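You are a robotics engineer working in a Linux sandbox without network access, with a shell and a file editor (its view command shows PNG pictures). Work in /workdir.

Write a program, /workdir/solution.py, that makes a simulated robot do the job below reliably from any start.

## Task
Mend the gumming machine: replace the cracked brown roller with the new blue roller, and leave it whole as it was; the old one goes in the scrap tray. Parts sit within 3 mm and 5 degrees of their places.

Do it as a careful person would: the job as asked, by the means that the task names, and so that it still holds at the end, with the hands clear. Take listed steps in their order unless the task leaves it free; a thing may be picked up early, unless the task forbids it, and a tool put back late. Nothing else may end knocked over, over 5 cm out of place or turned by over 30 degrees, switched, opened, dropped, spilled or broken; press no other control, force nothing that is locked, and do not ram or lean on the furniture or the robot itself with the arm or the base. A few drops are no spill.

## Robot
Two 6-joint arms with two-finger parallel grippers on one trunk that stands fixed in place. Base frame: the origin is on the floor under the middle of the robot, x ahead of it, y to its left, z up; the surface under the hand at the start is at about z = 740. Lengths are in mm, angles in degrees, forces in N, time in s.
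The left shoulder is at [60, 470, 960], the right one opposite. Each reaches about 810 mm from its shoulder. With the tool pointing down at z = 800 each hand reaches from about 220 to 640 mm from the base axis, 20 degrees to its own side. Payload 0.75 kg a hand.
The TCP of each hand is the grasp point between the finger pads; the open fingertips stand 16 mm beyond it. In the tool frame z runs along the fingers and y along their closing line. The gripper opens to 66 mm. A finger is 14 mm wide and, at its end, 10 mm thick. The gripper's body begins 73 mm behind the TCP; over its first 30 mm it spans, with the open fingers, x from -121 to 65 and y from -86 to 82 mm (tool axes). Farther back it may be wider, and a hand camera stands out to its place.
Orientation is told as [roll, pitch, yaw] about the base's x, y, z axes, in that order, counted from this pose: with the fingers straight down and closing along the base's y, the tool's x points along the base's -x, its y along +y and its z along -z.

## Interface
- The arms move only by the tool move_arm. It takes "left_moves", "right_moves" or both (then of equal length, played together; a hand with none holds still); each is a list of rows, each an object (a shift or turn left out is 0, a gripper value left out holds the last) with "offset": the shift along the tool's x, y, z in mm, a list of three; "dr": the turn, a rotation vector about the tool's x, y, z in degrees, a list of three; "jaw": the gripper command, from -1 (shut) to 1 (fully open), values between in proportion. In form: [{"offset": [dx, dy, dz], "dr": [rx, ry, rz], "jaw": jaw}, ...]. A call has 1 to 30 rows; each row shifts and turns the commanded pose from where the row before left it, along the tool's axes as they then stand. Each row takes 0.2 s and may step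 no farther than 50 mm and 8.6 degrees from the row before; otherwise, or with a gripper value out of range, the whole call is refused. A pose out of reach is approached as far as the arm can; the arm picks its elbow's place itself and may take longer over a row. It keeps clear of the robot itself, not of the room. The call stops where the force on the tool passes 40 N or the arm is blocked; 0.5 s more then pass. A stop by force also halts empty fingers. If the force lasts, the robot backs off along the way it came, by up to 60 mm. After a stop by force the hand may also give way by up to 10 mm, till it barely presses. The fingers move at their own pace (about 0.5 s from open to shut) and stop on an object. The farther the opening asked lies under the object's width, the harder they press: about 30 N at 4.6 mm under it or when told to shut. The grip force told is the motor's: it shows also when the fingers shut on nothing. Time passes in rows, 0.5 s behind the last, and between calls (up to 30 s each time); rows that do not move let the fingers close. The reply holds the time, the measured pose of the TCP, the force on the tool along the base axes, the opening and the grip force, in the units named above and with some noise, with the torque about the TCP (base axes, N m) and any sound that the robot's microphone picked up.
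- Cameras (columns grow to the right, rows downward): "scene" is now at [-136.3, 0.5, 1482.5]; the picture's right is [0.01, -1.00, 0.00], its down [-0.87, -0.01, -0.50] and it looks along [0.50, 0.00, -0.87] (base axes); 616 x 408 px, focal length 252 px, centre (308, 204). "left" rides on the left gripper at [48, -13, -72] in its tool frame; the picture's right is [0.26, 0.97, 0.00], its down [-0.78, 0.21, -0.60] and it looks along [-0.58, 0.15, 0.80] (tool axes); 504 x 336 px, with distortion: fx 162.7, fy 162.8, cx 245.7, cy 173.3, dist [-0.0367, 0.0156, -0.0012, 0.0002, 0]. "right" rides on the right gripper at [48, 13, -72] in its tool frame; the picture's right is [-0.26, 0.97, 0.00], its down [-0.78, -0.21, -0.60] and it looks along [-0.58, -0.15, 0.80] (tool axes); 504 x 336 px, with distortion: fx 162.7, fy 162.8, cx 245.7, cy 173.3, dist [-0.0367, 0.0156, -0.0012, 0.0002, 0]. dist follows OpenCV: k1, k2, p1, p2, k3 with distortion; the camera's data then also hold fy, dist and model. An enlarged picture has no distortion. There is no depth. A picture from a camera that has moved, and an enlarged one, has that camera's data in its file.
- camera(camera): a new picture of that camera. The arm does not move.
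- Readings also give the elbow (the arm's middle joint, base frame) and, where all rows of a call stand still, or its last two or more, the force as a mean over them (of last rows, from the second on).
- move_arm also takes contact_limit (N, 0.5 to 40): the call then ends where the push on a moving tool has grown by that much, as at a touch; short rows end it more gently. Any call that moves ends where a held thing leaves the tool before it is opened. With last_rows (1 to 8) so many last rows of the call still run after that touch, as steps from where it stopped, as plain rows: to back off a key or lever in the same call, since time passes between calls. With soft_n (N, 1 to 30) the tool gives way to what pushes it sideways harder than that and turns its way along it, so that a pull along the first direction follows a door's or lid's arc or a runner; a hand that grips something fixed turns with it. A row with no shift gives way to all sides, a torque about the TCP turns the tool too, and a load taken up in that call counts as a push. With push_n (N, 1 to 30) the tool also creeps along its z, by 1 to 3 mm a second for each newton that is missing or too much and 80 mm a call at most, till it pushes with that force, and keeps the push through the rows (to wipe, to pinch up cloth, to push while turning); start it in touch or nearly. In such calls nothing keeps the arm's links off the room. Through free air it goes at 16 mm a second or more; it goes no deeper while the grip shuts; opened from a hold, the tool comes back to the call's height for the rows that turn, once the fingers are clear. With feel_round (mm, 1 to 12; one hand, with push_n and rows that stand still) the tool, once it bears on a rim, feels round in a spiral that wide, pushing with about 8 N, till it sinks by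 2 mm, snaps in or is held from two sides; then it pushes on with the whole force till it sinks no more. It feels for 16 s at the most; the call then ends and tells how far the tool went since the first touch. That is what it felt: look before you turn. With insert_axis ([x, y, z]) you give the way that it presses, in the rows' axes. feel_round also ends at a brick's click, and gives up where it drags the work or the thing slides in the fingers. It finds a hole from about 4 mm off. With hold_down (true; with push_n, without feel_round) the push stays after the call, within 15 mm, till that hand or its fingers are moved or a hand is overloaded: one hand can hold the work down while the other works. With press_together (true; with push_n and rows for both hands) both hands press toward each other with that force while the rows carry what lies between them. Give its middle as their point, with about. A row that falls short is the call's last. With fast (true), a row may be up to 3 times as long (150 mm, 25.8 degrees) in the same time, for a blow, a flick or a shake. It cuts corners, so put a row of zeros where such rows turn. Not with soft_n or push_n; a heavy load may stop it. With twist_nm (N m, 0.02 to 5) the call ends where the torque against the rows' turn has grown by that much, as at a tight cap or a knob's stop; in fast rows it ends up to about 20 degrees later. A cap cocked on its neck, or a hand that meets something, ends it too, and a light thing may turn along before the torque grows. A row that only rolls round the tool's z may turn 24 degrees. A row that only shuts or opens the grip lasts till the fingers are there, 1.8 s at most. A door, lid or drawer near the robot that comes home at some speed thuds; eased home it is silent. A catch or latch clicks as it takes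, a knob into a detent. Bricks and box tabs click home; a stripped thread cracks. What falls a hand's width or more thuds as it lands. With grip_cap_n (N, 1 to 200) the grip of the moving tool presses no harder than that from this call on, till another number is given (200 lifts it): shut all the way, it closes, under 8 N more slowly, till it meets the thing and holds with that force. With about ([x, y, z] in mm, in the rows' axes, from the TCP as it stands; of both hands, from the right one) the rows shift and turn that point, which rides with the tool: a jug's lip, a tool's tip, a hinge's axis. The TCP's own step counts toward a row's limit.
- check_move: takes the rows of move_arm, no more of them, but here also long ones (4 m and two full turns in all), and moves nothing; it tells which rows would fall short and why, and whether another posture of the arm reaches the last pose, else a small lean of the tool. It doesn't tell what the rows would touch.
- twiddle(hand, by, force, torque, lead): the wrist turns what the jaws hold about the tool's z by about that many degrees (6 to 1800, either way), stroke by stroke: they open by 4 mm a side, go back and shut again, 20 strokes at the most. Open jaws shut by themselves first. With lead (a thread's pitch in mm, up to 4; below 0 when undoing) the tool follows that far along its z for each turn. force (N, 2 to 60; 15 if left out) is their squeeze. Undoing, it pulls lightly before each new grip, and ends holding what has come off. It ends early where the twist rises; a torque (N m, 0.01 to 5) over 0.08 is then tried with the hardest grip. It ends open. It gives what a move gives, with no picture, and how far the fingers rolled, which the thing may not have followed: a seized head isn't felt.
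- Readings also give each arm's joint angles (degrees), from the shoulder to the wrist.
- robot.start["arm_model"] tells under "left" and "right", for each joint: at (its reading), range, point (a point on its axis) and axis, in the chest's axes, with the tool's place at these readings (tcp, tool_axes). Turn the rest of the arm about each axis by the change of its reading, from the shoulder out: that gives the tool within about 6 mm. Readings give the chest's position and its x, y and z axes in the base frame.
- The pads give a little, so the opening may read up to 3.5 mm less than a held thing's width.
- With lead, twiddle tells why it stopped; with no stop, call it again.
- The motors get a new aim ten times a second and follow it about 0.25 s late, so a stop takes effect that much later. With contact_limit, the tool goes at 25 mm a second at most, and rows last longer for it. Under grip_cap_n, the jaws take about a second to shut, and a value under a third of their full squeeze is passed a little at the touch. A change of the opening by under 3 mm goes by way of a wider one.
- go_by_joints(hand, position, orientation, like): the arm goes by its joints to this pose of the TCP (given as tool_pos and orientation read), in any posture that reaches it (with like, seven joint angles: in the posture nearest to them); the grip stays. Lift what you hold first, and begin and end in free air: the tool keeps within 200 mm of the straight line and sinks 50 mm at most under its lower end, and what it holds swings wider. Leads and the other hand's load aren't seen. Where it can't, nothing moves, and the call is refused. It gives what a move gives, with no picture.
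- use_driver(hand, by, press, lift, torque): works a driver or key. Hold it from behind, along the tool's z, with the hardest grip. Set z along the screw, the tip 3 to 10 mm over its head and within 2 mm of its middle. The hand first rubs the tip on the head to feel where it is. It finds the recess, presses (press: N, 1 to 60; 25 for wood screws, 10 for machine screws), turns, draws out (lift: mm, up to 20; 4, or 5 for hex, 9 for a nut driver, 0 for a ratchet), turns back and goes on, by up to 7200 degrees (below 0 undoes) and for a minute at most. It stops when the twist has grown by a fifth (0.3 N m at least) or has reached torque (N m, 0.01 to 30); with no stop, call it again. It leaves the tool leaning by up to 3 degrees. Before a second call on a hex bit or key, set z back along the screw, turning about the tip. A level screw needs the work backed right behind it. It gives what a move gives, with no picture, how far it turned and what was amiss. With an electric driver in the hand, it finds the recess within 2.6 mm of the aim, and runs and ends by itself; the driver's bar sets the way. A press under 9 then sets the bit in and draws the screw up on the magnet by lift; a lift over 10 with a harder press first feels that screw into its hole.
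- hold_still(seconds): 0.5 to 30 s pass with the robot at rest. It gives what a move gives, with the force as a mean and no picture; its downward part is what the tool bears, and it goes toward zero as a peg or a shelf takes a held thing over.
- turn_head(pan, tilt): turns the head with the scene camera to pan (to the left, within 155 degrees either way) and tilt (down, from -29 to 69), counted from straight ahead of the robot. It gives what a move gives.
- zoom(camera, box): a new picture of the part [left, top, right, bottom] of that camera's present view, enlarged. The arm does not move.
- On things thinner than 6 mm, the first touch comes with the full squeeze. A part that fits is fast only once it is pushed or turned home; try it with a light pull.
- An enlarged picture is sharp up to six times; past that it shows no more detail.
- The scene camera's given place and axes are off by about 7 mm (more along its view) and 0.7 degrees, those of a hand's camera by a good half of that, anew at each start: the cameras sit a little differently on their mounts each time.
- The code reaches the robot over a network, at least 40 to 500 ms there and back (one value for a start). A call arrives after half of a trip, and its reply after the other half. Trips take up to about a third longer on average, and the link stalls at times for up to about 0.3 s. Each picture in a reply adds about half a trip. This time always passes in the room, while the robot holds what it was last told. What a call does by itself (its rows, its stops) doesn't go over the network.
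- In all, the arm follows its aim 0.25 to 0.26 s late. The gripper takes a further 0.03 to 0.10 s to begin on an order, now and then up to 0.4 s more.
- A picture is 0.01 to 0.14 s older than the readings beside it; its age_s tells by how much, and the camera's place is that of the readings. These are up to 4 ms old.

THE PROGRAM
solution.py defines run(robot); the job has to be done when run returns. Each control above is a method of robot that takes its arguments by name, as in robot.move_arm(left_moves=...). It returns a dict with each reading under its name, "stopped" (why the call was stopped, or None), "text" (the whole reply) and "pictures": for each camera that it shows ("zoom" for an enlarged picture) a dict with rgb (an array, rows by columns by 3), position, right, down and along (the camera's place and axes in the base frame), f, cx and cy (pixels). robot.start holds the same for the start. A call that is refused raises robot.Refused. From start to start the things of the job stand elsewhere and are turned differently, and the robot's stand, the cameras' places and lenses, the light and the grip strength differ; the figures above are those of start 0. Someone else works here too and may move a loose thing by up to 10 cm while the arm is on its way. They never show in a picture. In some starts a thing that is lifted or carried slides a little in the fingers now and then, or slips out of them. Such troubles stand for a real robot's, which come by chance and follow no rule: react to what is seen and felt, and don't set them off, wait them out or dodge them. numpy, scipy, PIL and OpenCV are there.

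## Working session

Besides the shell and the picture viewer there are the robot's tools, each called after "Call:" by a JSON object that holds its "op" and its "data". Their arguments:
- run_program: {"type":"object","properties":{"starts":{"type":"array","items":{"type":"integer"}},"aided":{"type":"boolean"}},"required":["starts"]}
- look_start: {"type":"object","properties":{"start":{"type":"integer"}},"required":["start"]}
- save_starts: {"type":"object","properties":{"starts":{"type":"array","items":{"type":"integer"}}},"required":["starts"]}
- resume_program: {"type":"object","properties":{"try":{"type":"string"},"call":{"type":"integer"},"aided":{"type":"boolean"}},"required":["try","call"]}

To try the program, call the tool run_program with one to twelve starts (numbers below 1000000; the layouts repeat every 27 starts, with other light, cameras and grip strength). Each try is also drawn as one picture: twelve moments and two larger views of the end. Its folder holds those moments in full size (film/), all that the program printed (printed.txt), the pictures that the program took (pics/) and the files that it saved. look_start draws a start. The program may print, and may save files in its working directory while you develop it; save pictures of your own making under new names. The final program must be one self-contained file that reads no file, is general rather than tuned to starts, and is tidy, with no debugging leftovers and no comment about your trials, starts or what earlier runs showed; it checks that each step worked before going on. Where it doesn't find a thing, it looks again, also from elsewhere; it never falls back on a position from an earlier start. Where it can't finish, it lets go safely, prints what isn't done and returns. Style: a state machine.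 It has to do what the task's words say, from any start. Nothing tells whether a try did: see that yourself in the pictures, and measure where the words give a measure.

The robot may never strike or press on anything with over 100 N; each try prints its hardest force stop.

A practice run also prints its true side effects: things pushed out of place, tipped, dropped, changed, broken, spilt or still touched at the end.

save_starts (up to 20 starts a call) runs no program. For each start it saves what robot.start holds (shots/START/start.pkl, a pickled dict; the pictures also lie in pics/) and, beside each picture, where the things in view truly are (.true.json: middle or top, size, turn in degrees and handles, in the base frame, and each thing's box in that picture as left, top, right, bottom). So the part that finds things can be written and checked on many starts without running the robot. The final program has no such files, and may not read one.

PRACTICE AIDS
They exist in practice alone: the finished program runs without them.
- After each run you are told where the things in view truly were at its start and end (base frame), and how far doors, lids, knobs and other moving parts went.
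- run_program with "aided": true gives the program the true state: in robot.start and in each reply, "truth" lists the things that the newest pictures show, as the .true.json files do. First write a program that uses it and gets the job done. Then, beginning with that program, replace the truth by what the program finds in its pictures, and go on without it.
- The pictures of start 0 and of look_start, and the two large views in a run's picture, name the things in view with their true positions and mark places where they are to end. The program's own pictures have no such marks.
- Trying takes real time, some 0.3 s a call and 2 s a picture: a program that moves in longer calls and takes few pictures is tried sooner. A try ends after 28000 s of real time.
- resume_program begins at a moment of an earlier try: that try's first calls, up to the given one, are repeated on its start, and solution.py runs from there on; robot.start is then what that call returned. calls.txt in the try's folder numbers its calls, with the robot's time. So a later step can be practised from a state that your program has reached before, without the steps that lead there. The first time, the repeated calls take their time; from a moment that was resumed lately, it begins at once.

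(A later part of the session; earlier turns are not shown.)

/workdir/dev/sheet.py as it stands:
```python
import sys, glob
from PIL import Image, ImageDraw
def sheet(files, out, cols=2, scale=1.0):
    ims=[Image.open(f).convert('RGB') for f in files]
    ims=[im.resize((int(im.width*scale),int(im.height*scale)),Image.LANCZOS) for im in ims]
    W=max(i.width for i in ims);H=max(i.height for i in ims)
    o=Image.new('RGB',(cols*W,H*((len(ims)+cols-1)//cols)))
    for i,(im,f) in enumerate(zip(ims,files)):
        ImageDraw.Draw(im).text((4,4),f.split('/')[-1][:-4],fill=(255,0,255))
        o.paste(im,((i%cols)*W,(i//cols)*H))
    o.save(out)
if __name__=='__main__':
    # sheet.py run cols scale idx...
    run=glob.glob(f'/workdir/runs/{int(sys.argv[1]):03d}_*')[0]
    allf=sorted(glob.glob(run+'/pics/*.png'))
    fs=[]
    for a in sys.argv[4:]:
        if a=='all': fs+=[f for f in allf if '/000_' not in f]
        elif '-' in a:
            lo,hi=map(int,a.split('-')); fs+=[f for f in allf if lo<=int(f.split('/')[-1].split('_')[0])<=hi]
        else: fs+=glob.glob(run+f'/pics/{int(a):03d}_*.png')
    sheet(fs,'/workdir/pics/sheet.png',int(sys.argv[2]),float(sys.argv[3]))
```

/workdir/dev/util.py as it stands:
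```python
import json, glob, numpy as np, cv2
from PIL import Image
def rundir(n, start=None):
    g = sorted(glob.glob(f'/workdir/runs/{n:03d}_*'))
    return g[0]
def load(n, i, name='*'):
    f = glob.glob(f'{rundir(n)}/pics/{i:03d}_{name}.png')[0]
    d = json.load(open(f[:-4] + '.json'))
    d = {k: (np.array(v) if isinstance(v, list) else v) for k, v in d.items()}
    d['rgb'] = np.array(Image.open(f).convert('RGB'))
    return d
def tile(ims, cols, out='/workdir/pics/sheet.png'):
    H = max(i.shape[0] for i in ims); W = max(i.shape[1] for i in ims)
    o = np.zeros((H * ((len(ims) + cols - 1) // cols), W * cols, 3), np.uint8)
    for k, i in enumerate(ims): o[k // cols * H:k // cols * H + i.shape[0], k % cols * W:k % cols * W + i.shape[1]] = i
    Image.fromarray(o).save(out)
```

Call:
{"op": "run_program", "data": {"starts": [1,3,6,7,9,10,17,18], "aided": true}}

```text
start 1: the program ran to its end; ended at 48 s after 34 calls; force stops 0; side effects: none; picture: runs/005_start1/film.png
truly, at the start (base frame, mm): new blue roller middle [370.0, 186.0, 759.0], turned -96.0 degrees; steel roller middle [452.0, 45.0, 819.0], turned -90.0 degrees; gum pipe middle [452.0, 45.0, 853.0], turned -90.0 degrees; keeper cap middle [452.0, 150.0, 874.0], turned -90.0 degrees; keeper cap middle [452.0, -60.0, 874.0], turned -90.0 degrees; cracked brown roller middle [452.0, 45.0, 786.0], turned -90.0 degrees; scrap top [462.0, -211.0, 744.0], turned -102.0 degrees; scrap tray middle [462.0, -211.0, 757.0], turned -102.0 degrees; roller rest middle [468.0, 353.0, 750.0], turned -96.0 degrees; test plate middle [377.0, -433.0, 749.0], turned -90.0 degrees; head clamp bar middle [502.0, -433.0, 746.0], turned -90.0 degrees
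truly, at the end (base frame, mm): new blue roller middle [370.0, 186.0, 759.0], turned -96.0 degrees; steel roller middle [452.0, 45.0, 819.0], turned -90.0 degrees; gum pipe middle [452.0, 45.0, 853.0], turned -90.0 degrees; keeper cap middle [452.0, 150.0, 874.0], turned -90.0 degrees; keeper cap middle [452.0, -60.0, 874.0], turned -90.0 degrees; cracked brown roller middle [452.0, 45.0, 786.0], turned -90.0 degrees; scrap top [462.0, -211.0, 744.0], turned -102.0 degrees; test plate middle [377.0, -433.0, 749.0], turned -90.0 degrees; roller rest middle [468.0, 353.0, 750.0], turned -96.0 degrees; head clamp bar middle [502.0, -433.0, 746.0], turned -90.0 degrees; scrap tray middle [462.0, -211.0, 757.0], turned -102.0 degrees; tail clamp bar middle [557.0, -455.0, 747.0], turned -90.0 degrees
   2.4] rot [ 0.2  0.2 -0.7] F [-4.7, -5.0, -0.5] op 66.1 0.1 q [45.8, 55.0, 0.0, 17.8, 0.3, 107.2, -43.4] None []
 13.1 right cmd [452. -60. 940.] err [  3.4  -1.2 -11.4] rot [-0.9  1.2 -0.6] F [11.2, 10.7, -0.5] op 66.1 0.1 q [45.9, 53.5, 0.0, 29.3, 0.3, 98.7, -43.5] None []
 15.7 right cmd [452.  25. 960.] err [ -0.2  -0.4 -12.3] rot [-1.2  1.1  0. ] F [7.8, 9.0, 0.5] op 66.1 0.0 q [52.3, 49.0, 0.0, 36.4, -2.2, 75.2, -39.6] None []
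 16.8 right cmd [452.  25. 930.] err [  0.   -0.9 -12.2] rot [-1.1  1.  -0.1] F [9.5, 12.6, 0.0] op 66.1 0.1 q [52.3, 48.6, 0.0, 42.9, -2.4, 69.1, -39.2] None []
 19.3 right cmd [452.  25. 970.] err [ 0.3 -0.9 -4.6] rot [-0.5  0.7 -0.5] F [-2.9, -5.2, -0.7] op 66.1 0.1 q [52.3, 48.7, 0.0, 33.8, -2.4, 77.4, -39.1] None []
 23.4 right cmd [ 250. -400. 1050.] err [1.8 2.2 1.1] rot [ 0.8 -0.5 -0.2] F [2.9, 0.8, 2.3] op 66.1 0.1 q [20.0, -29.8, 0.0, 119.7, 0.6, 89.5, 0.1] None []
 25.4 right cmd [ 250. -400. 1050.] err [0.3 1.3 0.7] rot [ 0.7 -0.2 -0.2] F [2.0, -0.2, 1.3] op 66.1 0.0 q [20.0, -29.9, 0.0, 119.8, 0.6, 89.8, 0.1] None []
 28.3 right cmd [ 250. -400. 1050.] err [0.1 1.6 0.6] rot [ 0.9 -0.1 -0.2] F [0.3, 1.5, 0.6] op 16.7 0.1 q [19.9, -29.9, 0.0, 119.8, 0.8, 89.8, 0.0] None []
 32.0 left cmd [452. 150. 970.] err [-0.2  2.7 -2.8] rot [-0.   0.3  0.8] F [-7.3, 6.7, -2.5] op 65.9 0.1 q [38.9, 31.0, 0.0, 62.8, 0.2, 86.5, -50.3] None []
 33.1 left cmd [452. 150. 940.] err [2.3 0.7 3.7] rot [-0.5 -0.2  0.6] F [1.4, -0.8, 1.8] op 65.9 0.1 q [38.9, 31.7, 0.0, 66.0, 0.2, 81.8, -50.6] None []
 35.7 left cmd [452.  65. 960.] err [  0.6   1.8 -10.3] rot [ 0.9  0.9 -0.1] F [8.3, -7.9, -0.1] op 65.9 0.0 q [45.7, 29.6, 0.0, 70.7, 0.1, 60.0, -46.4] None []
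 36.8 left cmd [452.  65. 930.] err [1.1 2.  2.7] rot [ 0.1 -0.1  0.1] F [2.4, -1.7, 1.7] op 65.9 0.1 q [45.7, 29.6, 0.0, 74.5, -0.1, 54.9, -46.2] None []
 39.1 left cmd [452.  65. 970.] err [ -0.6   3.1 -15.1] rot [1.4 1.2 0.1] F [0.2, 0.5, -2.9] op 65.9 0.0 q [45.8, 29.3, 0.0, 70.1, -0.1, 61.3, -46.2] None []
 42.7 left cmd [ 250.  400. 1050.] err [-0.5 -2.4  0.6] rot [-0.8 -0.5 -0.5] F [3.2, -2.2, 2.9] op 65.9 0.1 q [20.3, -30.3, 0.0, 120.1, 0.6, 89.4, -0.3] None []
 44.8 left cmd [ 250.  400. 1050.] err [-1.7 -1.7  0.4] rot [-0.6 -0.3 -0.2] F [1.9, 0.1, 1.1] op 65.9 0.1 q [20.3, -30.4, 0.0, 120.2, 0.5, 89.7, 0.0] None []
 47.8 left cmd [ 250.  400. 1050.] err [-2.2 -1.4  0.3] rot [-0.6 -0.2 -0.2] F [2.8, -0.3, 0.6] op 16.2 0.0 q [20.3, -30.4, 0.0, 120.2, 0.5, 89.9, 0.0] None []

start 3: the program ran to its end; ended at 34 s after 26 calls; force stops 0; side effects: none; picture: runs/005_start3/film.png
truly, at the start (base frame, mm): new blue roller middle [400.0, 179.0, 767.0], turned 27.0 degrees; steel roller middle [452.0, -105.0, 819.0], turned -90.0 degrees; gum pipe middle [452.0, -105.0, 853.0], turned -90.0 degrees; keeper cap middle [452.0, 0.0, 874.0], turned -90.0 degrees; keeper cap middle [452.0, -210.0, 874.0], turned -90.0 degrees; cracked brown roller middle [452.0, -105.0, 786.0], turned -90.0 degrees; scrap top [442.0, -386.0, 744.0], turned -92.0 degrees; scrap tray middle [442.0, -386.0, 757.0], turned -92.0 degrees; roller rest middle [463.0, 178.0, 750.0], turned -79.0 degrees; leaflet middle [750.0, -160.0, 873.0], turned -98.0 degrees
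truly, at the end (base frame, mm): new blue roller middle [400.0, 179.0, 767.0], turned 27.0 degrees; steel roller middle [452.0, -105.0, 819.0], turned -90.0 degrees; gum pipe middle [452.0, -105.0, 853.0], turned -90.0 degrees; keeper cap middle [452.0, 0.0, 874.0], turned -90.0 degrees; keeper cap middle [452.0, -210.0, 874.0], turned -90.0 degrees; cracked brown roller middle [452.0, -105.0, 786.0], turned -90.0 degrees; scrap top [442.0, -386.0, 744.0], turned -92.0 degrees; scrap tray middle [442.0, -386.0, 757.0], turned -92.0 degrees; test plate middle [377.0, -583.0, 749.0], turned -90.0 degrees; head clamp bar middle [502.0, -583.0, 746.0], turned -90.0 degrees
  4.3 left cmd [ 250.  400. 1050.] err [ 0.5  0.3 -0.1] rot [-0.9 -0.1  0.2] F [3.6, -1.0, 2.7] op 66.0 0.1 q [19.3, -30.0, 0.0, 120.0, 0.8, 89.6, -0.6] None []
  6.2 right cmd [ 250. -400. 1050.] err [0.8 0.9 1.3] rot [ 0.5 -0.6 -0.2] F [2.9, 1.9, 2.3] op 66.0 0.0 q [20.2, -30.0, 0.0, 119.8, 0.2, 89.7, 0.3] None []
  9.5 right cmd [ 452. -210.  970.] err [-1.3 -4.6 -0.2] rot [ 0.   0.4 -0.8] F [-6.9, -4.2, -1.2] op 66.0 0.0 q [33.1, 22.9, 0.0, 75.5, 0.2, 82.0, -56.2] None []
 10.3 right cmd [ 452. -210.  940.] err [ 2.6 -2.   5.3] rot [ 0.4 -0.2 -0.6] F [1.2, 0.3, 2.3] op 66.0 0.0 q [33.1, 24.2, 0.0, 78.1, 0.2, 77.4, -56.4] None []
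 11.8 right cmd [ 452. -125.  960.] err [ 2.  -2.1 -7.3] rot [-1.   0.6  0. ] F [8.1, 4.8, 0.4] op 66.0 0.1 q [40.4, 21.3, 0.0, 83.7, 2.0, 55.2, -52.5] None []
 12.6 right cmd [ 452. -125.  930.] err [ 2.6 -2.   5.9] rot [-0.  -0.5 -0.3] F [0.8, 0.3, 3.1] op 66.0 0.1 q [40.4, 21.6, 0.0, 86.9, 2.0, 50.2, -52.4] None []
 13.8 right cmd [ 452. -125.  970.] err [ -0.8  -3.7 -12.8] rot [-1.3  1.1 -0.2] F [0.6, 0.6, -3.3] op 66.0 0.0 q [40.4, 20.8, 0.0, 83.5, 2.0, 56.4, -52.3] None []
 16.9 right cmd [ 250. -400. 1050.] err [1.5 0.8 0.6] rot [ 0.3 -0.4  0.5] F [3.6, 1.9, 3.1] op 66.0 0.1 q [20.2, -29.8, 0.0, 119.8, 0.1, 89.6, -0.3] None []
 18.7 right cmd [ 250. -400. 1050.] err [0.7 0.6 0.3] rot [ 0.2 -0.2  0.5] F [2.8, 0.8, 1.1] op 66.0 0.0 q [20.2, -29.9, 0.0, 119.8, 0.1, 89.8, -0.3] None []
 20.9 right cmd [ 250. -400. 1050.] err [0.4 0.2 0.1] rot [ 0.4 -0.1  0.1] F [2.9, 2.0, 2.0] op 16.1 0.1 q [19.9, -29.9, 0.0, 119.9, 0.4, 89.8, -0.3] None []
 25.0 left cmd [452. -85. 970.] err [-15.2  45.6   8.1] rot [0.5 2.1 6.8] F [-2.9, 4.7, 0.8] op 66.0 0.0 q [54.8, 57.2, 0.0, 14.4, -4.1, 89.6, -30.9] None []
 29.4 left cmd [ 250.  400. 1050.] err [-66.7  17.6  16.4] rot [-0.7  1.1  6.2] F [2.7, -1.2, 3.2] op 66.0 0.1 q [21.5, -42.8, 0.0, 124.1, 1.1, 99.5, 7.8] None []
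 31.1 left cmd [ 250.  400. 1050.] err [-67.7  18.1  16.3] rot [-1.   1.3  6.1] F [1.5, -2.7, 2.7] op 66.0 0.2 q [20.9, -42.9, 0.0, 124.2, 1.4, 99.7, 7.3] None []
 33.4 left cmd [ 250.  400. 1050.] err [-68.1  18.2  16.1] rot [-0.9  1.5  6.1] F [-0.7, -0.7, 1.4] op 16.2 0.1 q [20.9, -42.9, 0.0, 124.2, 1.4, 99.8, 7.2] None []

start 6: the program ran to its end; ended at 37 s after 34 calls; force stops 0; side effects: none; picture: runs/005_start6/film.png
truly, at the start (base frame, mm): new blue roller middle [363.0, 107.0, 758.0], turned -107.0 degrees; steel roller middle [452.0, -5.0, 819.0], turned -90.0 degrees; gum pipe middle [452.0, -5.0, 853.0], turned -90.0 degrees; keeper cap middle [452.0, 100.0, 874.0], turned -90.0 degrees; keeper cap middle [452.0, -110.0, 874.0], turned -90.0 degrees; cracked brown roller middle [452.0, -5.0, 786.0], turned -90.0 degrees; scrap top [446.0, -234.0, 744.0], turned -96.0 degrees; scrap tray middle [446.0, -234.0, 757.0], turned -96.0 degrees; roller rest middle [423.0, 299.0, 750.0], turned -83.0 degrees
truly, at the end (base frame, mm): new blue roller middle [363.0, 107.0, 758.0], turned -107.0 degrees; steel roller middle [452.0, -5.0, 819.0], turned -90.0 degrees; gum pipe middle [452.0, -5.0, 853.0], turned -90.0 degrees; keeper cap middle [452.0, 100.0, 874.0], turned -90.0 degrees; keeper cap middle [452.0, -110.0, 874.0], turned -90.0 degrees; cracked brown roller middle [452.0, -5.0, 786.0], turned -90.0 degrees; scrap top [446.0, -234.0, 744.0], turned -96.0 degrees; test plate middle [377.0, -483.0, 749.0], turned -90.0 degrees; roller rest middle [423.0, 299.0, 750.0], turned -83.0 degrees; scrap tray middle [446.0, -234.0, 757.0], turned -96.0 degrees; head clamp bar middle [502.0, -483.0, 746.0], turned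 -90.0 degrees; tail clamp bar middle [557.0, -505.0, 747.0], turned -90.0 degrees
-0.3] rot [ 0.   0.3 -1. ] F [-8.3, -8.0, -2.6] op 66.0 0.0 q [42.1, 37.7, 0.0, 50.7, 0.2, 91.8, -47.0] None []
 10.7 right cmd [ 452. -110.  940.] err [ 3.5 -1.3  6.4] rot [ 0.6 -0.3 -0.9] F [1.5, 1.4, 2.2] op 66.0 0.0 q [42.1, 38.1, 0.0, 54.4, 0.2, 86.9, -47.1] None []
 12.3 right cmd [452. -25. 960.] err [  1.6   0.3 -10.7] rot [-0.7  0.9 -0. ] F [8.9, 9.8, 1.2] op 66.0 0.0 q [48.8, 36.9, 0.0, 58.4, -0.9, 64.9, -42.9] None []
 13.1 right cmd [452. -25. 930.] err [ 2.3  0.2 -0.9] rot [ 0.   0.2 -0.2] F [4.7, 3.4, 1.5] op 66.0 0.0 q [48.8, 36.8, 0.0, 62.6, -1.1, 59.7, -42.6] None []
 14.2 right cmd [452. -25. 970.] err [  0.1  -2.1 -17.6] rot [-1.3  1.3 -0.3] F [0.3, -0.9, -3.0] op 66.0 0.1 q [48.8, 36.7, 0.0, 58.0, -1.1, 66.1, -42.6] None []
 17.8 right cmd [ 250. -400. 1050.] err [0.7 2.5 0.1] rot [ 0.8 -0.5  0. ] F [3.6, 1.0, 2.7] op 66.0 0.1 q [20.3, -30.1, 0.0, 120.0, 0.6, 89.3, 0.2] None []
 19.6 right cmd [ 250. -400. 1050.] err [0.  1.8 0. ] rot [ 1.  -0.4 -0.2] F [3.4, 2.8, 2.4] op 66.0 0.1 q [20.0, -30.2, 0.0, 120.1, 0.8, 89.4, 0.1] None []
 21.8 right cmd [ 250. -400. 1050.] err [-0.9  1.4 -0.1] rot [ 0.8 -0.1 -0.2] F [1.8, 0.1, 1.0] op 16.6 0.2 q [20.0, -30.2, 0.0, 120.1, 0.7, 89.6, 0.1] None []
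 25.1 left cmd [452. 100. 970.] err [-0.8  2.6 -0.6] rot [-0.   0.2  0.7] F [-7.9, 7.7, -2.7] op 65.9 0.1 q [43.1, 39.8, 0.0, 47.0, 0.1, 93.4, -46.2] None []
 25.9 left cmd [452. 100. 940.] err [1.5 0.  5.7] rot [-0.6 -0.3  0.7] F [2.4, -1.6, 2.2] op 65.9 0.1 q [43.2, 39.9, 0.0, 51.4, 0.1, 88.1, -46.2] None []
 27.4 left cmd [452.  15. 960.] err [ 1.1 -1.1 -8.5] rot [ 0.8  0.8 -0.2] F [9.5, -10.8, 1.5] op 65.9 0.1 q [49.6, 38.9, 0.0, 54.4, -1.3, 66.9, -42.3] None []
 28.2 left cmd [452.  15. 930.] err [ 1.3 -0.8 -0.3] rot [ 0.2  0.1 -0.3] F [4.4, -5.5, 1.8] op 65.9 0.1 q [49.6, 38.6, 0.0, 59.2, -1.5, 61.4, -42.2] None []
 29.4 left cmd [452.  15. 970.] err [ -0.1   1.  -16.3] rot [ 1.4  1.1 -0.1] F [0.1, 0.0, -4.2] op 65.9 0.0 q [49.6, 38.7, 0.0, 54.1, -1.5, 67.9, -42.2] None []
 32.9 left cmd [ 250.  400. 1050.] err [ 0.3 -2.2  0.6] rot [-0.8 -0.5 -0.1] F [4.0, -2.5, 2.1] op 65.9 0.2 q [20.3, -30.1, 0.0, 120.0, 0.6, 89.4, 0.2] None []
 34.7 left cmd [ 250.  400. 1050.] err [-0.4 -1.6  0.3] rot [-0.9 -0.3 -0. ] F [3.0, -2.0, 3.1] op 65.9 0.1 q [19.9, -30.2, 0.0, 120.1, 0.7, 89.5, -0.2] None []
 36.8 left cmd [ 250.  400. 1050.] err [-0.7 -1.6 -0.1] rot [-1.1 -0.3 -0.1] F [3.0, -2.9, 2.6] op 17.0 0.1 q [19.8, -30.2, 0.0, 120.1, 0.9, 89.5, -0.4] None []

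start 7: the program ran to its end; ended at 42 s after 34 calls; force stops 0; side effects: none; picture: runs/005_start7/film.png
truly, at the start (base frame, mm): new blue roller middle [328.0, 79.0, 758.0], turned -72.0 degrees; steel roller middle [452.0, -55.0, 819.0], turned -90.0 degrees; gum pipe middle [452.0, -55.0, 853.0], turned -90.0 degrees; keeper cap middle [452.0, 50.0, 874.0], turned -90.0 degrees; keeper cap middle [452.0, -160.0, 874.0], turned -90.0 degrees; cracked brown roller middle [452.0, -55.0, 786.0], turned -90.0 degrees; scrap top [475.0, -286.0, 744.0], turned -83.0 degrees; roller rest middle [465.0, 181.0, 750.0], turned -97.0 degrees; scrap tray middle [475.0, -286.0, 757.0], turned -83.0 degrees; leaflet middle [731.0, 33.0, 873.0], turned -89.0 degrees
truly, at the end (base frame, mm): new blue roller middle [328.0, 79.0, 758.0], turned -72.0 degrees; steel roller middle [452.0, -55.0, 819.0], turned -90.0 degrees; gum pipe middle [452.0, -55.0, 853.0], turned -90.0 degrees; keeper cap middle [452.0, 50.0, 874.0], turned -90.0 degrees; keeper cap middle [452.0, -160.0, 874.0], turned -90.0 degrees; cracked brown roller middle [452.0, -55.0, 786.0], turned -90.0 degrees; scrap top [475.0, -286.0, 744.0], turned -83.0 degrees; test plate middle [377.0, -533.0, 749.0], turned -90.0 degrees; scrap tray middle [475.0, -286.0, 757.0], turned -83.0 degrees; head clamp bar middle [502.0, -533.0, 746.0], turned -90.0 degrees; roller rest middle [465.0, 181.0, 750.0], turned -97.0 degrees
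4 -1.3] rot [ 0.1  0.3 -0.7] F [-8.3, -5.6, -2.4] op 66.0 0.1 q [38.0, 29.1, 0.0, 65.6, 0.2, 85.5, -51.3] None []
 11.1 right cmd [ 452. -160.  940.] err [2.1 0.  5.9] rot [ 0.7 -0.4 -0.6] F [0.7, 1.0, 2.6] op 66.0 0.0 q [38.1, 30.1, 0.0, 68.3, 0.2, 80.8, -51.4] None []
 13.1 right cmd [452. -75. 960.] err [ 1.3 -0.2 -9.6] rot [-0.7  0.8  0.1] F [7.8, 6.4, 0.2] op 66.0 0.0 q [45.0, 28.3, 0.0, 72.8, 0.5, 59.0, -47.4] None []
 14.0 right cmd [452. -75. 930.] err [1.5 0.5 5. ] rot [ 0.3 -0.3  0.1] F [1.5, 1.2, 3.2] op 66.0 0.0 q [45.0, 28.2, 0.0, 76.3, 0.5, 54.0, -47.4] None []
 15.7 right cmd [452. -75. 970.] err [ -1.1  -2.5 -16.3] rot [-1.3  1.4  0.1] F [0.5, -0.9, -3.5] op 66.0 0.0 q [45.0, 27.9, 0.0, 72.6, 0.5, 60.2, -47.3] None []
 19.2 right cmd [ 250. -400. 1050.] err [ 1.1  1.8 -0.2] rot [ 0.5 -0.4  0.6] F [3.4, 0.8, 2.4] op 66.0 0.1 q [20.2, -29.9, 0.0, 119.9, 0.3, 89.5, -0.4] None []
 21.1 right cmd [ 250. -400. 1050.] err [ 0.7  0.7 -0.4] rot [ 0.6 -0.3  0.2] F [4.0, 1.2, 2.6] op 66.0 0.1 q [19.9, -30.0, 0.0, 120.0, 0.5, 89.5, -0.4] None []
 23.7 right cmd [ 250. -400. 1050.] err [ 0.  -0.1 -0.6] rot [ 0.5 -0.   0. ] F [2.5, 0.1, 0.6] op 16.3 0.0 q [19.7, -30.0, 0.0, 120.1, 0.5, 89.7, -0.3] None []
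 27.6 left cmd [452.  50. 970.] err [-2.5  9.9 -3.3] rot [0.5 0.6 2. ] F [0.1, -0.2, -1.0] op 65.9 0.0 q [46.4, 55.5, 0.0, 17.9, 0.1, 107.4, -41.6] None []
 28.5 left cmd [452.  50. 940.] err [-1.2  8.8 -4.9] rot [-0.   0.2  2. ] F [9.6, -9.6, 1.6] op 65.9 0.0 q [46.4, 50.5, 0.0, 33.7, 0.1, 95.9, -41.6] None []
 30.7 left cmd [452. -35. 960.] err [ -2.2   8.3 -10.5] rot [1.2 0.9 1.4] F [6.2, -7.6, 0.8] op 65.9 0.0 q [52.8, 49.5, 0.0, 35.1, -3.1, 76.1, -37.6] None []
 31.6 left cmd [452. -35. 930.] err [-2.   7.5 -9. ] rot [1.  0.7 1.3] F [8.9, -11.5, 1.7] op 65.9 0.0 q [52.8, 48.8, 0.0, 42.0, -3.1, 69.6, -37.4] None []
 33.3 left cmd [452. -35. 970.] err [ -2.7   9.7 -15.5] rot [1.5 1.1 1.7] F [0.8, 0.9, -3.5] op 65.9 0.1 q [52.8, 49.5, 0.0, 34.1, -3.2, 77.5, -37.4] None []
 37.5 left cmd [ 250.  400. 1050.] err [-12.4   1.5   0.9] rot [-1.  -0.5  1.3] F [3.9, -1.4, 2.1] op 65.9 0.1 q [20.3, -32.8, 0.0, 121.6, 0.8, 90.4, 1.6] None []
 39.3 left cmd [ 250.  400. 1050.] err [-13.1   2.1   0.7] rot [-0.9 -0.3  1.3] F [1.8, -0.7, 1.4] op 65.9 0.0 q [20.3, -32.8, 0.0, 121.7, 0.6, 90.6, 1.6] None []
 41.9 left cmd [ 250.  400. 1050.] err [-13.3   2.2   0.5] rot [-0.8 -0.4  1.2] F [0.6, 0.5, 1.4] op 17.0 0.1 q [20.3, -32.8, 0.0, 121.7, 0.6, 90.6, 1.5] None []

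start 9: the program ran to its end; ended at 40 s after 34 calls; force stops 0; side effects: none; picture: runs/005_start9/film.png
truly, at the start (base frame, mm): new blue roller middle [425.0, 198.0, 767.0], turned -18.0 degrees; steel roller middle [452.0, -55.0, 819.0], turned -90.0 degrees; gum pipe middle [452.0, -55.0, 853.0], turned -90.0 degrees; keeper cap middle [452.0, 50.0, 874.0], turned -90.0 degrees; keeper cap middle [452.0, -160.0, 874.0], turned -90.0 degrees; cracked brown roller middle [452.0, -55.0, 786.0], turned -90.0 degrees; scrap top [517.0, -299.0, 744.0], turned -107.0 degrees; roller rest middle [446.0, 228.0, 750.0], turned -108.0 degrees; scrap tray middle [517.0, -299.0, 757.0], turned -107.0 degrees; leaflet middle [756.0, 42.0, 873.0], turned -92.0 degrees; test plate middle [377.0, -533.0, 749.0], turned -90.0 degrees
truly, at the end (base frame, mm): new blue roller middle [425.0, 198.0, 767.0], turned -18.0 degrees; steel roller middle [452.0, -55.0, 819.0], turned -90.0 degrees; gum pipe middle [452.0, -55.0, 853.0], turned -90.0 degrees; keeper cap middle [452.0, 50.0, 874.0], turned -90.0 degrees; keeper cap middle [452.0, -160.0, 874.0], turned -90.0 degrees; cracked brown roller middle [452.0, -55.0, 786.0], turned -90.0 degrees; scrap top [517.0, -299.0, 744.0], turned -107.0 degrees; test plate middle [377.0, -533.0, 749.0], turned -90.0 degrees; roller rest middle [446.0, 228.0, 750.0], turned -108.0 degrees; scrap tray middle [517.0, -299.0, 757.0], turned -107.0 degrees; head clamp bar middle [502.0, -533.0, 746.0], turned -90.0 degrees
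8] rot [ 0.   0.1 -0.8] F [-7.9, -5.7, -3.0] op 66.0 0.2 q [38.1, 29.6, 0.0, 64.4, 0.1, 86.1, -51.1] None []
 10.9 right cmd [ 452. -160.  940.] err [ 2.7 -0.2  7. ] rot [ 0.2 -0.2 -0.5] F [1.4, -0.5, 2.9] op 66.0 0.2 q [38.1, 30.5, 0.0, 67.5, 0.0, 81.7, -51.4] None []
 12.7 right cmd [452. -75. 960.] err [ 1.1 -0.5 -8.7] rot [-0.9  0.9 -0. ] F [5.4, 4.3, -0.6] op 66.0 0.1 q [45.0, 28.4, 0.0, 72.5, 0.4, 59.4, -47.2] None []
 13.6 right cmd [452. -75. 930.] err [2.3 0.8 5.6] rot [ 0.2 -0.3 -0. ] F [0.9, 1.1, 2.8] op 66.0 0.1 q [45.0, 28.4, 0.0, 75.9, 0.3, 54.3, -47.1] None []
 15.0 right cmd [452. -75. 970.] err [ -0.7  -2.4 -15.1] rot [-1.4  1.3 -0. ] F [0.3, -0.5, -3.1] op 66.0 0.0 q [45.0, 28.0, 0.0, 72.3, 0.3, 60.5, -47.1] None []
 18.4 right cmd [ 250. -400. 1050.] err [ 1.6  2.3 -0.1] rot [ 0.6 -0.6  0.6] F [3.4, 1.0, 2.3] op 66.0 0.0 q [20.4, -29.9, 0.0, 119.9, 0.3, 89.2, -0.3] None []
 20.2 right cmd [ 250. -400. 1050.] err [ 0.7  2.1 -0.4] rot [ 0.6 -0.5  0.6] F [4.2, 2.0, 1.8] op 66.0 0.1 q [20.3, -30.0, 0.0, 120.0, 0.4, 89.3, -0.3] None []
 22.6 right cmd [ 250. -400. 1050.] err [-0.3  1.4 -0.1] rot [ 0.7 -0.4  0.2] F [2.5, 0.6, 1.3] op 16.3 0.1 q [20.1, -30.1, 0.0, 120.1, 0.5, 89.5, -0.1] None []
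 26.3 left cmd [452.  50. 970.] err [-2.8  8.2  6. ] rot [-0.3 -0.1  2.1] F [-4.3, 4.7, -1.0] op 65.9 0.0 q [46.6, 55.5, 0.0, 16.0, 0.0, 108.2, -41.4] None []
 27.2 left cmd [452.  50. 940.] err [-2.3  7.5 -8.6] rot [1.1 1.  2. ] F [11.5, -9.8, 1.6] op 65.9 0.0 q [46.6, 52.8, 0.0, 30.1, 0.0, 98.6, -41.4] None []
 29.0 left cmd [452. -35. 960.] err [-1.   6.1 -9.7] rot [1.1 1.  1.3] F [8.1, -10.2, 1.3] op 65.9 0.1 q [52.8, 50.5, 0.0, 33.0, -2.8, 77.1, -37.7] None []
 29.8 left cmd [452. -35. 930.] err [-0.5  5.4 -9.7] rot [1.  1.  1.2] F [10.6, -12.7, 0.7] op 65.9 0.1 q [52.8, 50.1, 0.0, 39.7, -2.9, 70.8, -37.6] None []
 31.3 left cmd [452. -35. 970.] err [-2.1  7.6  3. ] rot [0.1 0.4 1.6] F [-8.7, 10.8, -2.5] op 65.9 0.1 q [52.8, 49.1, 0.0, 31.6, -2.8, 78.8, -37.6] None []
 35.3 left cmd [ 250.  400. 1050.] err [-11.6   1.6   1.7] rot [-0.7 -0.6  1.2] F [2.1, -2.3, 2.4] op 65.9 0.1 q [20.5, -32.6, 0.0, 121.3, 0.5, 90.5, 1.6] None []
 37.1 left cmd [ 250.  400. 1050.] err [-12.2   2.5   1.8] rot [-1.  -0.4  1.3] F [2.7, -1.8, 2.1] op 65.9 0.1 q [20.0, -32.8, 0.0, 121.4, 0.8, 90.7, 1.3] None []
 39.5 left cmd [ 250.  400. 1050.] err [-12.4   2.9   1.5] rot [-0.9 -0.3  1.3] F [1.2, -0.7, 1.7] op 16.4 0.1 q [20.0, -32.8, 0.0, 121.5, 0.7, 90.7, 1.3] None []

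start 10: the program ran to its end; ended at 37 s after 34 calls; force stops 0; side effects: none; picture: runs/005_start10/film.png
truly, at the start (base frame, mm): new blue roller middle [397.0, 302.0, 767.0], turned -15.0 degrees; steel roller middle [452.0, -5.0, 819.0], turned -90.0 degrees; gum pipe middle [452.0, -5.0, 853.0], turned -90.0 degrees; keeper cap middle [452.0, 100.0, 874.0], turned -90.0 degrees; keeper cap middle [452.0, -110.0, 874.0], turned -90.0 degrees; cracked brown roller middle [452.0, -5.0, 786.0], turned -90.0 degrees; scrap top [492.0, -292.0, 744.0], turned -87.0 degrees; roller rest middle [433.0, 293.0, 750.0], turned -112.0 degrees; scrap tray middle [492.0, -292.0, 757.0], turned -87.0 degrees; leaflet middle [695.0, 55.0, 873.0], turned -92.0 degrees
truly, at the end (base frame, mm): new blue roller middle [397.0, 302.0, 767.0], turned -15.0 degrees; steel roller middle [452.0, -5.0, 819.0], turned -90.0 degrees; gum pipe middle [452.0, -5.0, 853.0], turned -90.0 degrees; keeper cap middle [452.0, 100.0, 874.0], turned -90.0 degrees; keeper cap middle [452.0, -110.0, 874.0], turned -90.0 degrees; cracked brown roller middle [452.0, -5.0, 786.0], turned -90.0 degrees; scrap top [492.0, -292.0, 744.0], turned -87.0 degrees; test plate middle [377.0, -483.0, 749.0], turned -90.0 degrees; roller rest middle [433.0, 293.0, 750.0], turned -112.0 degrees; scrap tray middle [492.0, -292.0, 757.0], turned -87.0 degrees; head clamp bar middle [502.0, -483.0, 746.0], turned -90.0 degrees; tail clamp bar middle [557.0, -505.0, 747.0], turned -90.0 degrees
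[ 0.1  0.3 -0.9] F [-7.3, -6.3, -2.4] op 66.3 0.0 q [42.2, 38.1, 0.0, 49.8, 0.2, 92.3, -47.0] None []
 10.8 right cmd [ 452. -110.  940.] err [ 3.6 -0.2  7.1] rot [ 0.5 -0.2 -0.8] F [1.8, 0.6, 2.2] op 66.3 0.2 q [42.2, 38.6, 0.0, 53.5, 0.2, 87.5, -47.0] None []
 12.4 right cmd [452. -25. 960.] err [  1.1  -0.3 -10.6] rot [-0.9  0.9 -0. ] F [8.0, 8.8, 0.7] op 66.3 0.1 q [48.9, 36.7, 0.0, 58.5, -1.1, 65.0, -42.8] None []
 13.1 right cmd [452. -25. 930.] err [2.2 0.7 1.6] rot [ 0.   0.  -0.1] F [3.0, 2.0, 2.1] op 66.3 0.0 q [48.9, 36.7, 0.0, 62.3, -1.2, 60.0, -42.7] None []
 14.3 right cmd [452. -25. 970.] err [  0.6  -1.3 -15.8] rot [-1.4  1.2 -0.2] F [0.1, 0.5, -2.8] op 66.3 0.0 q [48.9, 36.8, 0.0, 57.4, -1.3, 66.6, -42.7] None []
 17.9 right cmd [ 250. -400. 1050.] err [ 2.7  1.2 -1.2] rot [ 0.7 -0.6  0.4] F [3.2, 1.9, 2.4] op 66.3 0.0 q [19.8, -29.8, 0.0, 120.1, 0.5, 89.0, -0.7] None []
 19.6 right cmd [ 250. -400. 1050.] err [ 1.4  0.9 -1.5] rot [ 0.9 -0.3  0.2] F [2.6, 2.8, 2.6] op 66.3 0.0 q [19.6, -29.9, 0.0, 120.2, 0.7, 89.2, -0.7] None []
 21.9 right cmd [ 250. -400. 1050.] err [ 1.2 -0.5 -1.3] rot [ 0.8 -0.4  0. ] F [2.3, -0.4, 1.9] op 16.1 0.0 q [19.4, -30.0, 0.0, 120.2, 0.6, 89.3, -0.7] None []
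 25.3 left cmd [452. 100. 970.] err [-0.6  2.9  2.6] rot [-0.2  0.3  0.8] F [-8.7, 9.3, -2.9] op 65.9 0.0 q [43.0, 39.8, 0.0, 46.4, 0.3, 93.9, -46.2] None []
 26.0 left cmd [452. 100. 940.] err [ 2.8 -0.8  6.3] rot [-0.7 -0.2  0.8] F [1.3, -0.5, 2.0] op 65.9 0.0 q [43.1, 40.3, 0.0, 50.5, 0.3, 88.6, -46.2] None []
 27.7 left cmd [452.  15. 960.] err [  0.4   0.  -11.7] rot [ 0.9  0.8 -0.1] F [7.2, -7.4, 0.3] op 65.9 0.1 q [49.7, 38.7, 0.0, 55.3, -1.5, 66.3, -42.0] None []
 28.5 left cmd [452.  15. 930.] err [ 0.8 -1.3 -2.2] rot [ 0.2  0.2 -0.2] F [4.5, -6.1, 1.3] op 65.9 0.1 q [49.7, 38.8, 0.0, 59.2, -1.5, 61.3, -42.0] None []
 29.6 left cmd [452.  15. 970.] err [ -0.3   1.1 -16.3] rot [ 1.3  1.1 -0. ] F [0.7, -1.4, -2.8] op 65.9 0.0 q [49.7, 38.6, 0.0, 54.4, -1.4, 67.7, -42.0] None []
 33.2 left cmd [ 250.  400. 1050.] err [0.7 0.3 0. ] rot [-0.5 -0.3 -0.3] F [2.5, -1.7, 2.3] op 65.9 0.1 q [19.7, -30.0, 0.0, 120.0, 0.4, 89.6, -0.7] None []
 35.0 left cmd [ 250.  400. 1050.] err [-0.5  0.7 -0.8] rot [-0.7 -0.2 -0.1] F [3.2, -1.4, 3.1] op 65.9 0.2 q [19.5, -30.2, 0.0, 120.2, 0.6, 89.6, -0.7] None []
 37.4 left cmd [ 250.  400. 1050.] err [-0.9  1.4 -0.6] rot [-0.9 -0.1 -0. ] F [0.8, -2.3, 0.1] op 16.5 0.0 q [19.1, -30.4, 0.0, 120.3, 0.9, 89.6, -1.0] None []

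start 17: the program ran to its end; ended at 39 s after 34 calls; force stops 0; side effects: none; picture: runs/005_start17/film.png
truly, at the start (base frame, mm): new blue roller middle [452.0, 314.0, 767.0], turned 175.0 degrees; steel roller middle [402.0, -5.0, 819.0], turned -90.0 degrees; gum pipe middle [402.0, -5.0, 853.0], turned -90.0 degrees; keeper cap middle [402.0, 100.0, 874.0], turned -90.0 degrees; keeper cap middle [402.0, -110.0, 874.0], turned -90.0 degrees; cracked brown roller middle [402.0, -5.0, 786.0], turned -90.0 degrees; scrap top [413.0, -282.0, 744.0], turned -90.0 degrees; scrap tray middle [413.0, -282.0, 757.0], turned -90.0 degrees; roller rest middle [421.0, 308.0, 750.0], turned -96.0 degrees; test plate middle [327.0, -483.0, 749.0], turned -90.0 degrees; leaflet middle [710.0, 47.0, 873.0], turned -81.0 degrees
truly, at the end (base frame, mm): new blue roller middle [452.0, 314.0, 767.0], turned 175.0 degrees; steel roller middle [402.0, -5.0, 819.0], turned -90.0 degrees; gum pipe middle [402.0, -5.0, 853.0], turned -90.0 degrees; keeper cap middle [402.0, 100.0, 874.0], turned -90.0 degrees; keeper cap middle [402.0, -110.0, 874.0], turned -90.0 degrees; cracked brown roller middle [402.0, -5.0, 786.0], turned -90.0 degrees; scrap top [413.0, -282.0, 744.0], turned -90.0 degrees; test plate middle [327.0, -483.0, 749.0], turned -90.0 degrees; roller rest middle [421.0, 308.0, 750.0], turned -96.0 degrees; scrap tray middle [413.0, -282.0, 757.0], turned -90.0 degrees; head clamp bar middle [452.0, -483.0, 746.0], turned -90.0 degrees; tail clamp bar middle [507.0, -505.0, 747.0], turned -90.0 degrees
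-3.4  0.8] rot [ 0.1  0.2 -0.9] F [-5.7, -6.3, -2.0] op 66.0 0.1 q [46.0, 28.6, 0.0, 66.0, 0.2, 85.5, -43.1] None []
 11.0 right cmd [ 402. -110.  940.] err [ 3.1 -1.5  6.5] rot [ 0.5 -0.2 -0.6] F [1.5, 0.0, 2.2] op 66.0 0.0 q [46.0, 29.5, 0.0, 69.3, 0.1, 80.8, -43.5] None []
 12.7 right cmd [402. -25. 960.] err [  1.3  -1.9 -10.1] rot [-0.8  1.   0.1] F [5.6, 6.6, -0.4] op 66.0 0.2 q [53.0, 29.2, 0.0, 71.3, -2.6, 59.9, -38.2] None []
 13.5 right cmd [402. -25. 930.] err [ 1.8 -1.5  3.1] rot [0.3 0.1 0.2] F [1.0, 0.2, 1.8] op 66.0 0.1 q [53.0, 29.2, 0.0, 74.9, -2.8, 54.8, -37.9] None []
 14.9 right cmd [402. -25. 970.] err [  0.6  -3.5 -16.3] rot [-1.3  1.2 -0.2] F [0.0, 0.8, -3.7] op 66.0 0.2 q [53.0, 29.0, 0.0, 70.9, -2.8, 61.0, -37.9] None []
 18.4 right cmd [ 250. -400. 1050.] err [ 0.9  2.5 -0.6] rot [ 0.9 -0.3  0.1] F [2.8, 2.0, 1.5] op 66.0 0.0 q [20.2, -29.9, 0.0, 120.0, 0.7, 89.3, 0.0] None []
 20.2 right cmd [ 250. -400. 1050.] err [ 0.3  2.5 -0.8] rot [ 0.9 -0.1  0.1] F [2.6, 3.2, 1.8] op 66.0 0.0 q [20.1, -29.9, 0.0, 120.1, 0.8, 89.5, 0.0] None []
 22.6 right cmd [ 250. -400. 1050.] err [-0.2  1.4 -1.1] rot [ 0.8 -0.2  0. ] F [3.5, 2.4, 2.5] op 16.6 0.0 q [19.9, -30.1, 0.0, 120.2, 0.7, 89.4, -0.1] None []
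 25.8 left cmd [402. 100. 970.] err [0.5 3.2 1.2] rot [-0.1 -0.   0.7] F [-5.8, 4.9, -1.8] op 65.8 0.0 q [47.0, 30.1, 0.0, 63.4, 0.0, 86.4, -42.4] None []
 26.6 left cmd [402. 100. 940.] err [3.1 0.4 6.8] rot [-0.6 -0.4  0.7] F [1.3, 0.3, 1.1] op 65.8 0.0 q [47.0, 31.1, 0.0, 66.5, 0.0, 81.7, -42.4] None []
 28.4 left cmd [402.  15. 960.] err [ 0.6  0.5 -7.7] rot [ 1.   0.8 -0.1] F [3.7, -3.7, 0.7] op 65.8 0.2 q [54.0, 31.0, 0.0, 67.8, -3.2, 61.6, -37.1] None []
 29.2 left cmd [402.  15. 930.] err [ 1.8 -1.5  6.5] rot [-0.3 -0.3 -0.2] F [0.3, 0.2, 1.8] op 65.8 0.0 q [54.0, 31.0, 0.0, 71.3, -3.4, 56.4, -36.9] None []
 30.6 left cmd [402.  15. 970.] err [ -0.1   2.3 -14.6] rot [1.2 0.9 0.2] F [0.5, 0.3, -3.0] op 65.8 0.1 q [54.0, 30.7, 0.0, 67.7, -3.4, 62.3, -36.9] None []
 34.2 left cmd [ 250.  400. 1050.] err [ 0.5 -1.2 -0.4] rot [-0.7 -0.6 -0.1] F [2.4, -2.2, 1.5] op 65.8 0.0 q [20.2, -30.2, 0.0, 120.2, 0.4, 89.3, 0.1] None []
 36.0 left cmd [ 250.  400. 1050.] err [ 0.  -0.8 -0.7] rot [-0.7 -0.5 -0.1] F [3.2, -2.2, 1.9] op 65.8 0.0 q [20.1, -30.2, 0.0, 120.3, 0.5, 89.3, -0.1] None []
 38.4 left cmd [ 250.  400. 1050.] err [-0.5 -0.8 -1.1] rot [-0.9 -0.3 -0.2] F [2.3, -1.7, 0.5] op 17.0 0.1 q [19.8, -30.2, 0.0, 120.3, 0.7, 89.4, -0.4] None []

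start 18: the program ran to its end; ended at 39 s after 34 calls; force stops 0; side effects: none; picture: runs/005_start18/film.png
truly, at the start (base frame, mm): new blue roller middle [454.0, 225.0, 767.0], turned 24.0 degrees; steel roller middle [452.0, -5.0, 819.0], turned -90.0 degrees; gum pipe middle [452.0, -5.0, 853.0], turned -90.0 degrees; keeper cap middle [452.0, 100.0, 874.0], turned -90.0 degrees; keeper cap middle [452.0, -110.0, 874.0], turned -90.0 degrees; cracked brown roller middle [452.0, -5.0, 786.0], turned -90.0 degrees; scrap top [500.0, -231.0, 744.0], turned -92.0 degrees; scrap tray middle [500.0, -231.0, 757.0], turned -92.0 degrees; test plate middle [377.0, -483.0, 749.0], turned -90.0 degrees; head clamp bar middle [502.0, -483.0, 746.0], turned -90.0 degrees; roller rest middle [470.0, 246.0, 750.0], turned -73.0 degrees; tail clamp bar middle [557.0, -505.0, 747.0], turned -90.0 degrees
truly, at the end (base frame, mm): new blue roller middle [454.0, 225.0, 767.0], turned 24.0 degrees; steel roller middle [452.0, -5.0, 819.0], turned -90.0 degrees; gum pipe middle [452.0, -5.0, 853.0], turned -90.0 degrees; keeper cap middle [452.0, 100.0, 874.0], turned -90.0 degrees; keeper cap middle [452.0, -110.0, 874.0], turned -90.0 degrees; cracked brown roller middle [452.0, -5.0, 786.0], turned -90.0 degrees; scrap top [500.0, -231.0, 744.0], turned -92.0 degrees; test plate middle [377.0, -483.0, 749.0], turned -90.0 degrees; head clamp bar middle [502.0, -483.0, 746.0], turned -90.0 degrees; roller rest middle [470.0, 246.0, 750.0], turned -73.0 degrees; scrap tray middle [500.0, -231.0, 757.0], turned -92.0 degrees; tail clamp bar middle [557.0, -505.0, 747.0], turned -90.0 degrees
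ot [-0.2  0.2 -0.9] F [-8.3, -7.9, -2.7] op 65.7 0.1 q [42.5, 37.5, 0.0, 51.1, -0.1, 91.7, -46.7] None []
 11.1 right cmd [ 452. -110.  940.] err [ 0.8 -0.6  6.8] rot [ 0.3 -0.4 -0.5] F [1.8, 1.0, 2.3] op 65.7 0.0 q [42.5, 37.9, 0.0, 54.8, -0.1, 86.9, -47.0] None []
 12.9 right cmd [452. -25. 960.] err [ 1.6 -1.  -9.6] rot [-1.1  0.8  0.2] F [8.1, 9.3, 1.5] op 65.7 0.0 q [48.8, 36.7, 0.0, 58.4, -1.3, 65.2, -43.0] None []
 13.7 right cmd [452. -25. 930.] err [2.4 0.4 1.7] rot [-0.3 -0.   0.2] F [3.0, 2.8, 1.3] op 65.7 0.0 q [48.9, 36.8, 0.0, 62.2, -1.4, 60.2, -43.0] None []
 15.1 right cmd [452. -25. 970.] err [  0.4  -2.6 -16.5] rot [-1.6  1.1  0. ] F [-0.9, -0.6, -3.3] op 65.7 0.1 q [48.8, 36.7, 0.0, 57.7, -1.4, 66.5, -43.0] None []
 18.8 right cmd [ 250. -400. 1050.] err [ 0.7  0.6 -0.4] rot [ 0.4 -0.7  0.1] F [3.3, 3.0, 2.2] op 65.7 0.0 q [20.2, -30.2, 0.0, 120.2, 0.1, 89.2, 0.0] None []
 20.6 right cmd [ 250. -400. 1050.] err [ 0.  -0.3 -0.3] rot [ 0.5 -0.3 -0.1] F [2.0, 1.6, 2.0] op 65.7 0.2 q [19.7, -30.2, 0.0, 120.2, 0.4, 89.5, -0.3] None []
 23.0 right cmd [ 250. -400. 1050.] err [-0.4  0.1 -0.5] rot [ 0.7 -0.3  0. ] F [2.1, 1.4, 0.7] op 16.1 0.1 q [19.7, -30.2, 0.0, 120.2, 0.6, 89.5, -0.3] None []
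 26.4 left cmd [452. 100. 970.] err [-0.6  2.5 -2.7] rot [-0.1  0.6  0.9] F [-8.4, 8.1, -2.1] op 65.7 0.0 q [43.0, 40.0, 0.0, 47.0, 0.5, 93.4, -46.1] None []
 27.2 left cmd [452. 100. 940.] err [1.7 0.  2.4] rot [-0.5  0.3  0.5] F [2.3, -3.2, 1.7] op 65.7 0.1 q [43.0, 40.4, 0.0, 51.0, 0.5, 88.5, -46.6] None []
 29.2 left cmd [452.  15. 960.] err [  1.5   1.  -10.5] rot [ 0.8  1.1 -0.1] F [8.8, -10.3, 1.5] op 65.7 0.0 q [49.4, 38.7, 0.0, 55.0, -0.9, 66.6, -42.5] None []
 30.0 left cmd [452.  15. 930.] err [ 3.5  0.2 -0.2] rot [-0.   0.3  0.3] F [3.6, -3.2, 1.7] op 65.7 0.1 q [49.4, 38.8, 0.0, 58.9, -1.3, 61.5, -41.9] None []
 31.5 left cmd [452.  15. 970.] err [  2.    2.  -13.6] rot [1.  1.1 0.4] F [-2.2, 3.1, -3.1] op 65.7 0.0 q [49.4, 38.6, 0.0, 53.8, -1.3, 68.1, -41.9] None []
 35.1 left cmd [ 250.  400. 1050.] err [ 1.4 -1.5 -0.1] rot [-0.8 -0.4 -0.2] F [3.2, -1.8, 2.2] op 65.7 0.0 q [20.0, -29.8, 0.0, 119.8, 0.6, 89.5, -0.3] None []
 37.0 left cmd [ 250.  400. 1050.] err [ 0.8 -1.4 -0.1] rot [-0.7 -0.3 -0.2] F [2.1, -2.9, 0.9] op 65.7 0.0 q [19.9, -29.9, 0.0, 120.0, 0.6, 89.5, -0.3] None []
 39.2 left cmd [ 250.  400. 1050.] err [ 0.7 -0.9 -0.3] rot [-0.9 -0.1 -0.1] F [2.3, -2.1, 1.2] op 16.3 0.1 q [19.5, -29.9, 0.0, 120.0, 0.8, 89.5, -0.6] None []
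```

```bash
cd /workdir; ls runs; ls runs/005*/pics | grep png | tr '\n' ' '
```

```text
002_start0
003_start2
004_start2
005_start1
005_start10
005_start17
005_start18
005_start3
005_start6
005_start7
005_start9
000_left.png 000_right.png 000_scene.png 005_scene.png 006_zoom.png 007_zoom.png 011_right.png 012_zoom.png 015_right.png 016_zoom.png 022_zoom.png 024_zoom.png 028_left.png 029_zoom.png 032_left.png 033_zoom.png 039_zoom.png 041_zoom.png 000_left.png 000_right.png 000_scene.png 005_scene.png 006_zoom.png 007_zoom.png 010_right.png 011_zoom.png 015_right.png 016_zoom.png 021_zoom.png 023_zoom.png 027_left.png 028_zoom.png 031_left.png 032_zoom.png 037_zoom.png 039_zoom.png 000_left.png 000_right.png 000_scene.png 005_scene.png 006_zoom.png 007_zoom.png 010_right.png 011_zoom.png 015_right.png 016_zoom.png 021_zoom.png 023_zoom.png 027_left.png 028_zoom.png 031_left.png 032_zoom.png 037_zoom.png 039_zoom.png 000_left.png 000_right.png 000_scene.png 005_scene.png 006_zoom.png 007_zoom.png 010_right.png 011_zoom.png 015_right.png 016_zoom.png 021_zoom.png 023_zoom.png 027_left.png 028_zoom.png 031_left.png 032_zoom.png 038_zoom.png 040_zoom.png 000_left.png 000_right.png 000_scene.png 005_scene.png 006_zoom.png 007_zoom.png 010_right.png 011_zoom.png 015_right.png 016_zoom.png 021_zoom.png 023_zoom.png 029_zoom.png 031_zoom.png 000_left.png 000_right.png 000_scene.png 005_scene.png 006_zoom.png 007_zoom.png 010_right.png 011_zoom.png 015_right.png 016_zoom.png 021_zoom.png 023_zoom.png 027_left.png 028_zoom.png 031_left.png 032_zoom.png 037_zoom.png 039_zoom.png 000_left.png 000_right.png 000_scene.png 005_scene.png 006_zoom.png 007_zoom.png 010_right.png 011_zoom.png 015_right.png 016_zoom.png 021_zoom.png 023_zoom.png 027_left.png 028_zoom.png 031_left.png 032_zoom.png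 038_zoom.png 040_zoom.png 000_left.png 000_right.png 000_scene.png 005_scene.png 006_zoom.png 007_zoom.png 010_right.png 011_zoom.png 015_right.png 016_zoom.png 021_zoom.png 023_zoom.png 027_left.png 028_zoom.png 031_left.png 032_zoom.png 037_zoom.png 039_zoom.png 
```

```bash
cd /workdir
cat >> dev/util.py <<'EOF'
def pics(run, start):
    d = glob.glob(f'/workdir/runs/{run:03d}_start{start}')[0]
    out = []
    for f in sorted(glob.glob(d + '/pics/*.png')):
        p = {k: (np.array(v) if isinstance(v, list) else v) for k, v in json.load(open(f[:-4] + '.json')).items()}
        p['rgb'] = np.array(Image.open(f).convert('RGB')); p['file'] = f.split('/')[-1][:-4]
        out.append(p)
    return out
def truth(start):
    return {x['name']: x for x in json.load(open(f'/workdir/shots/{start % 27}/pics/000_scene.true.json'))['things']}
EOF
cat > /tmp/t.py <<'EOF'
import sys; sys.path.insert(0,'/workdir/dev')
from util import *
ims=[]
for s in (7,9,10):
    P=pics(5,s)
    ims+=[cv2.resize(P[i]['rgb'],(462,306),interpolation=cv2.INTER_AREA) for i in (4,7,8,11)]
tile(ims,4)
EOF
python3 /tmp/t.py
```

```text
(no output)
```

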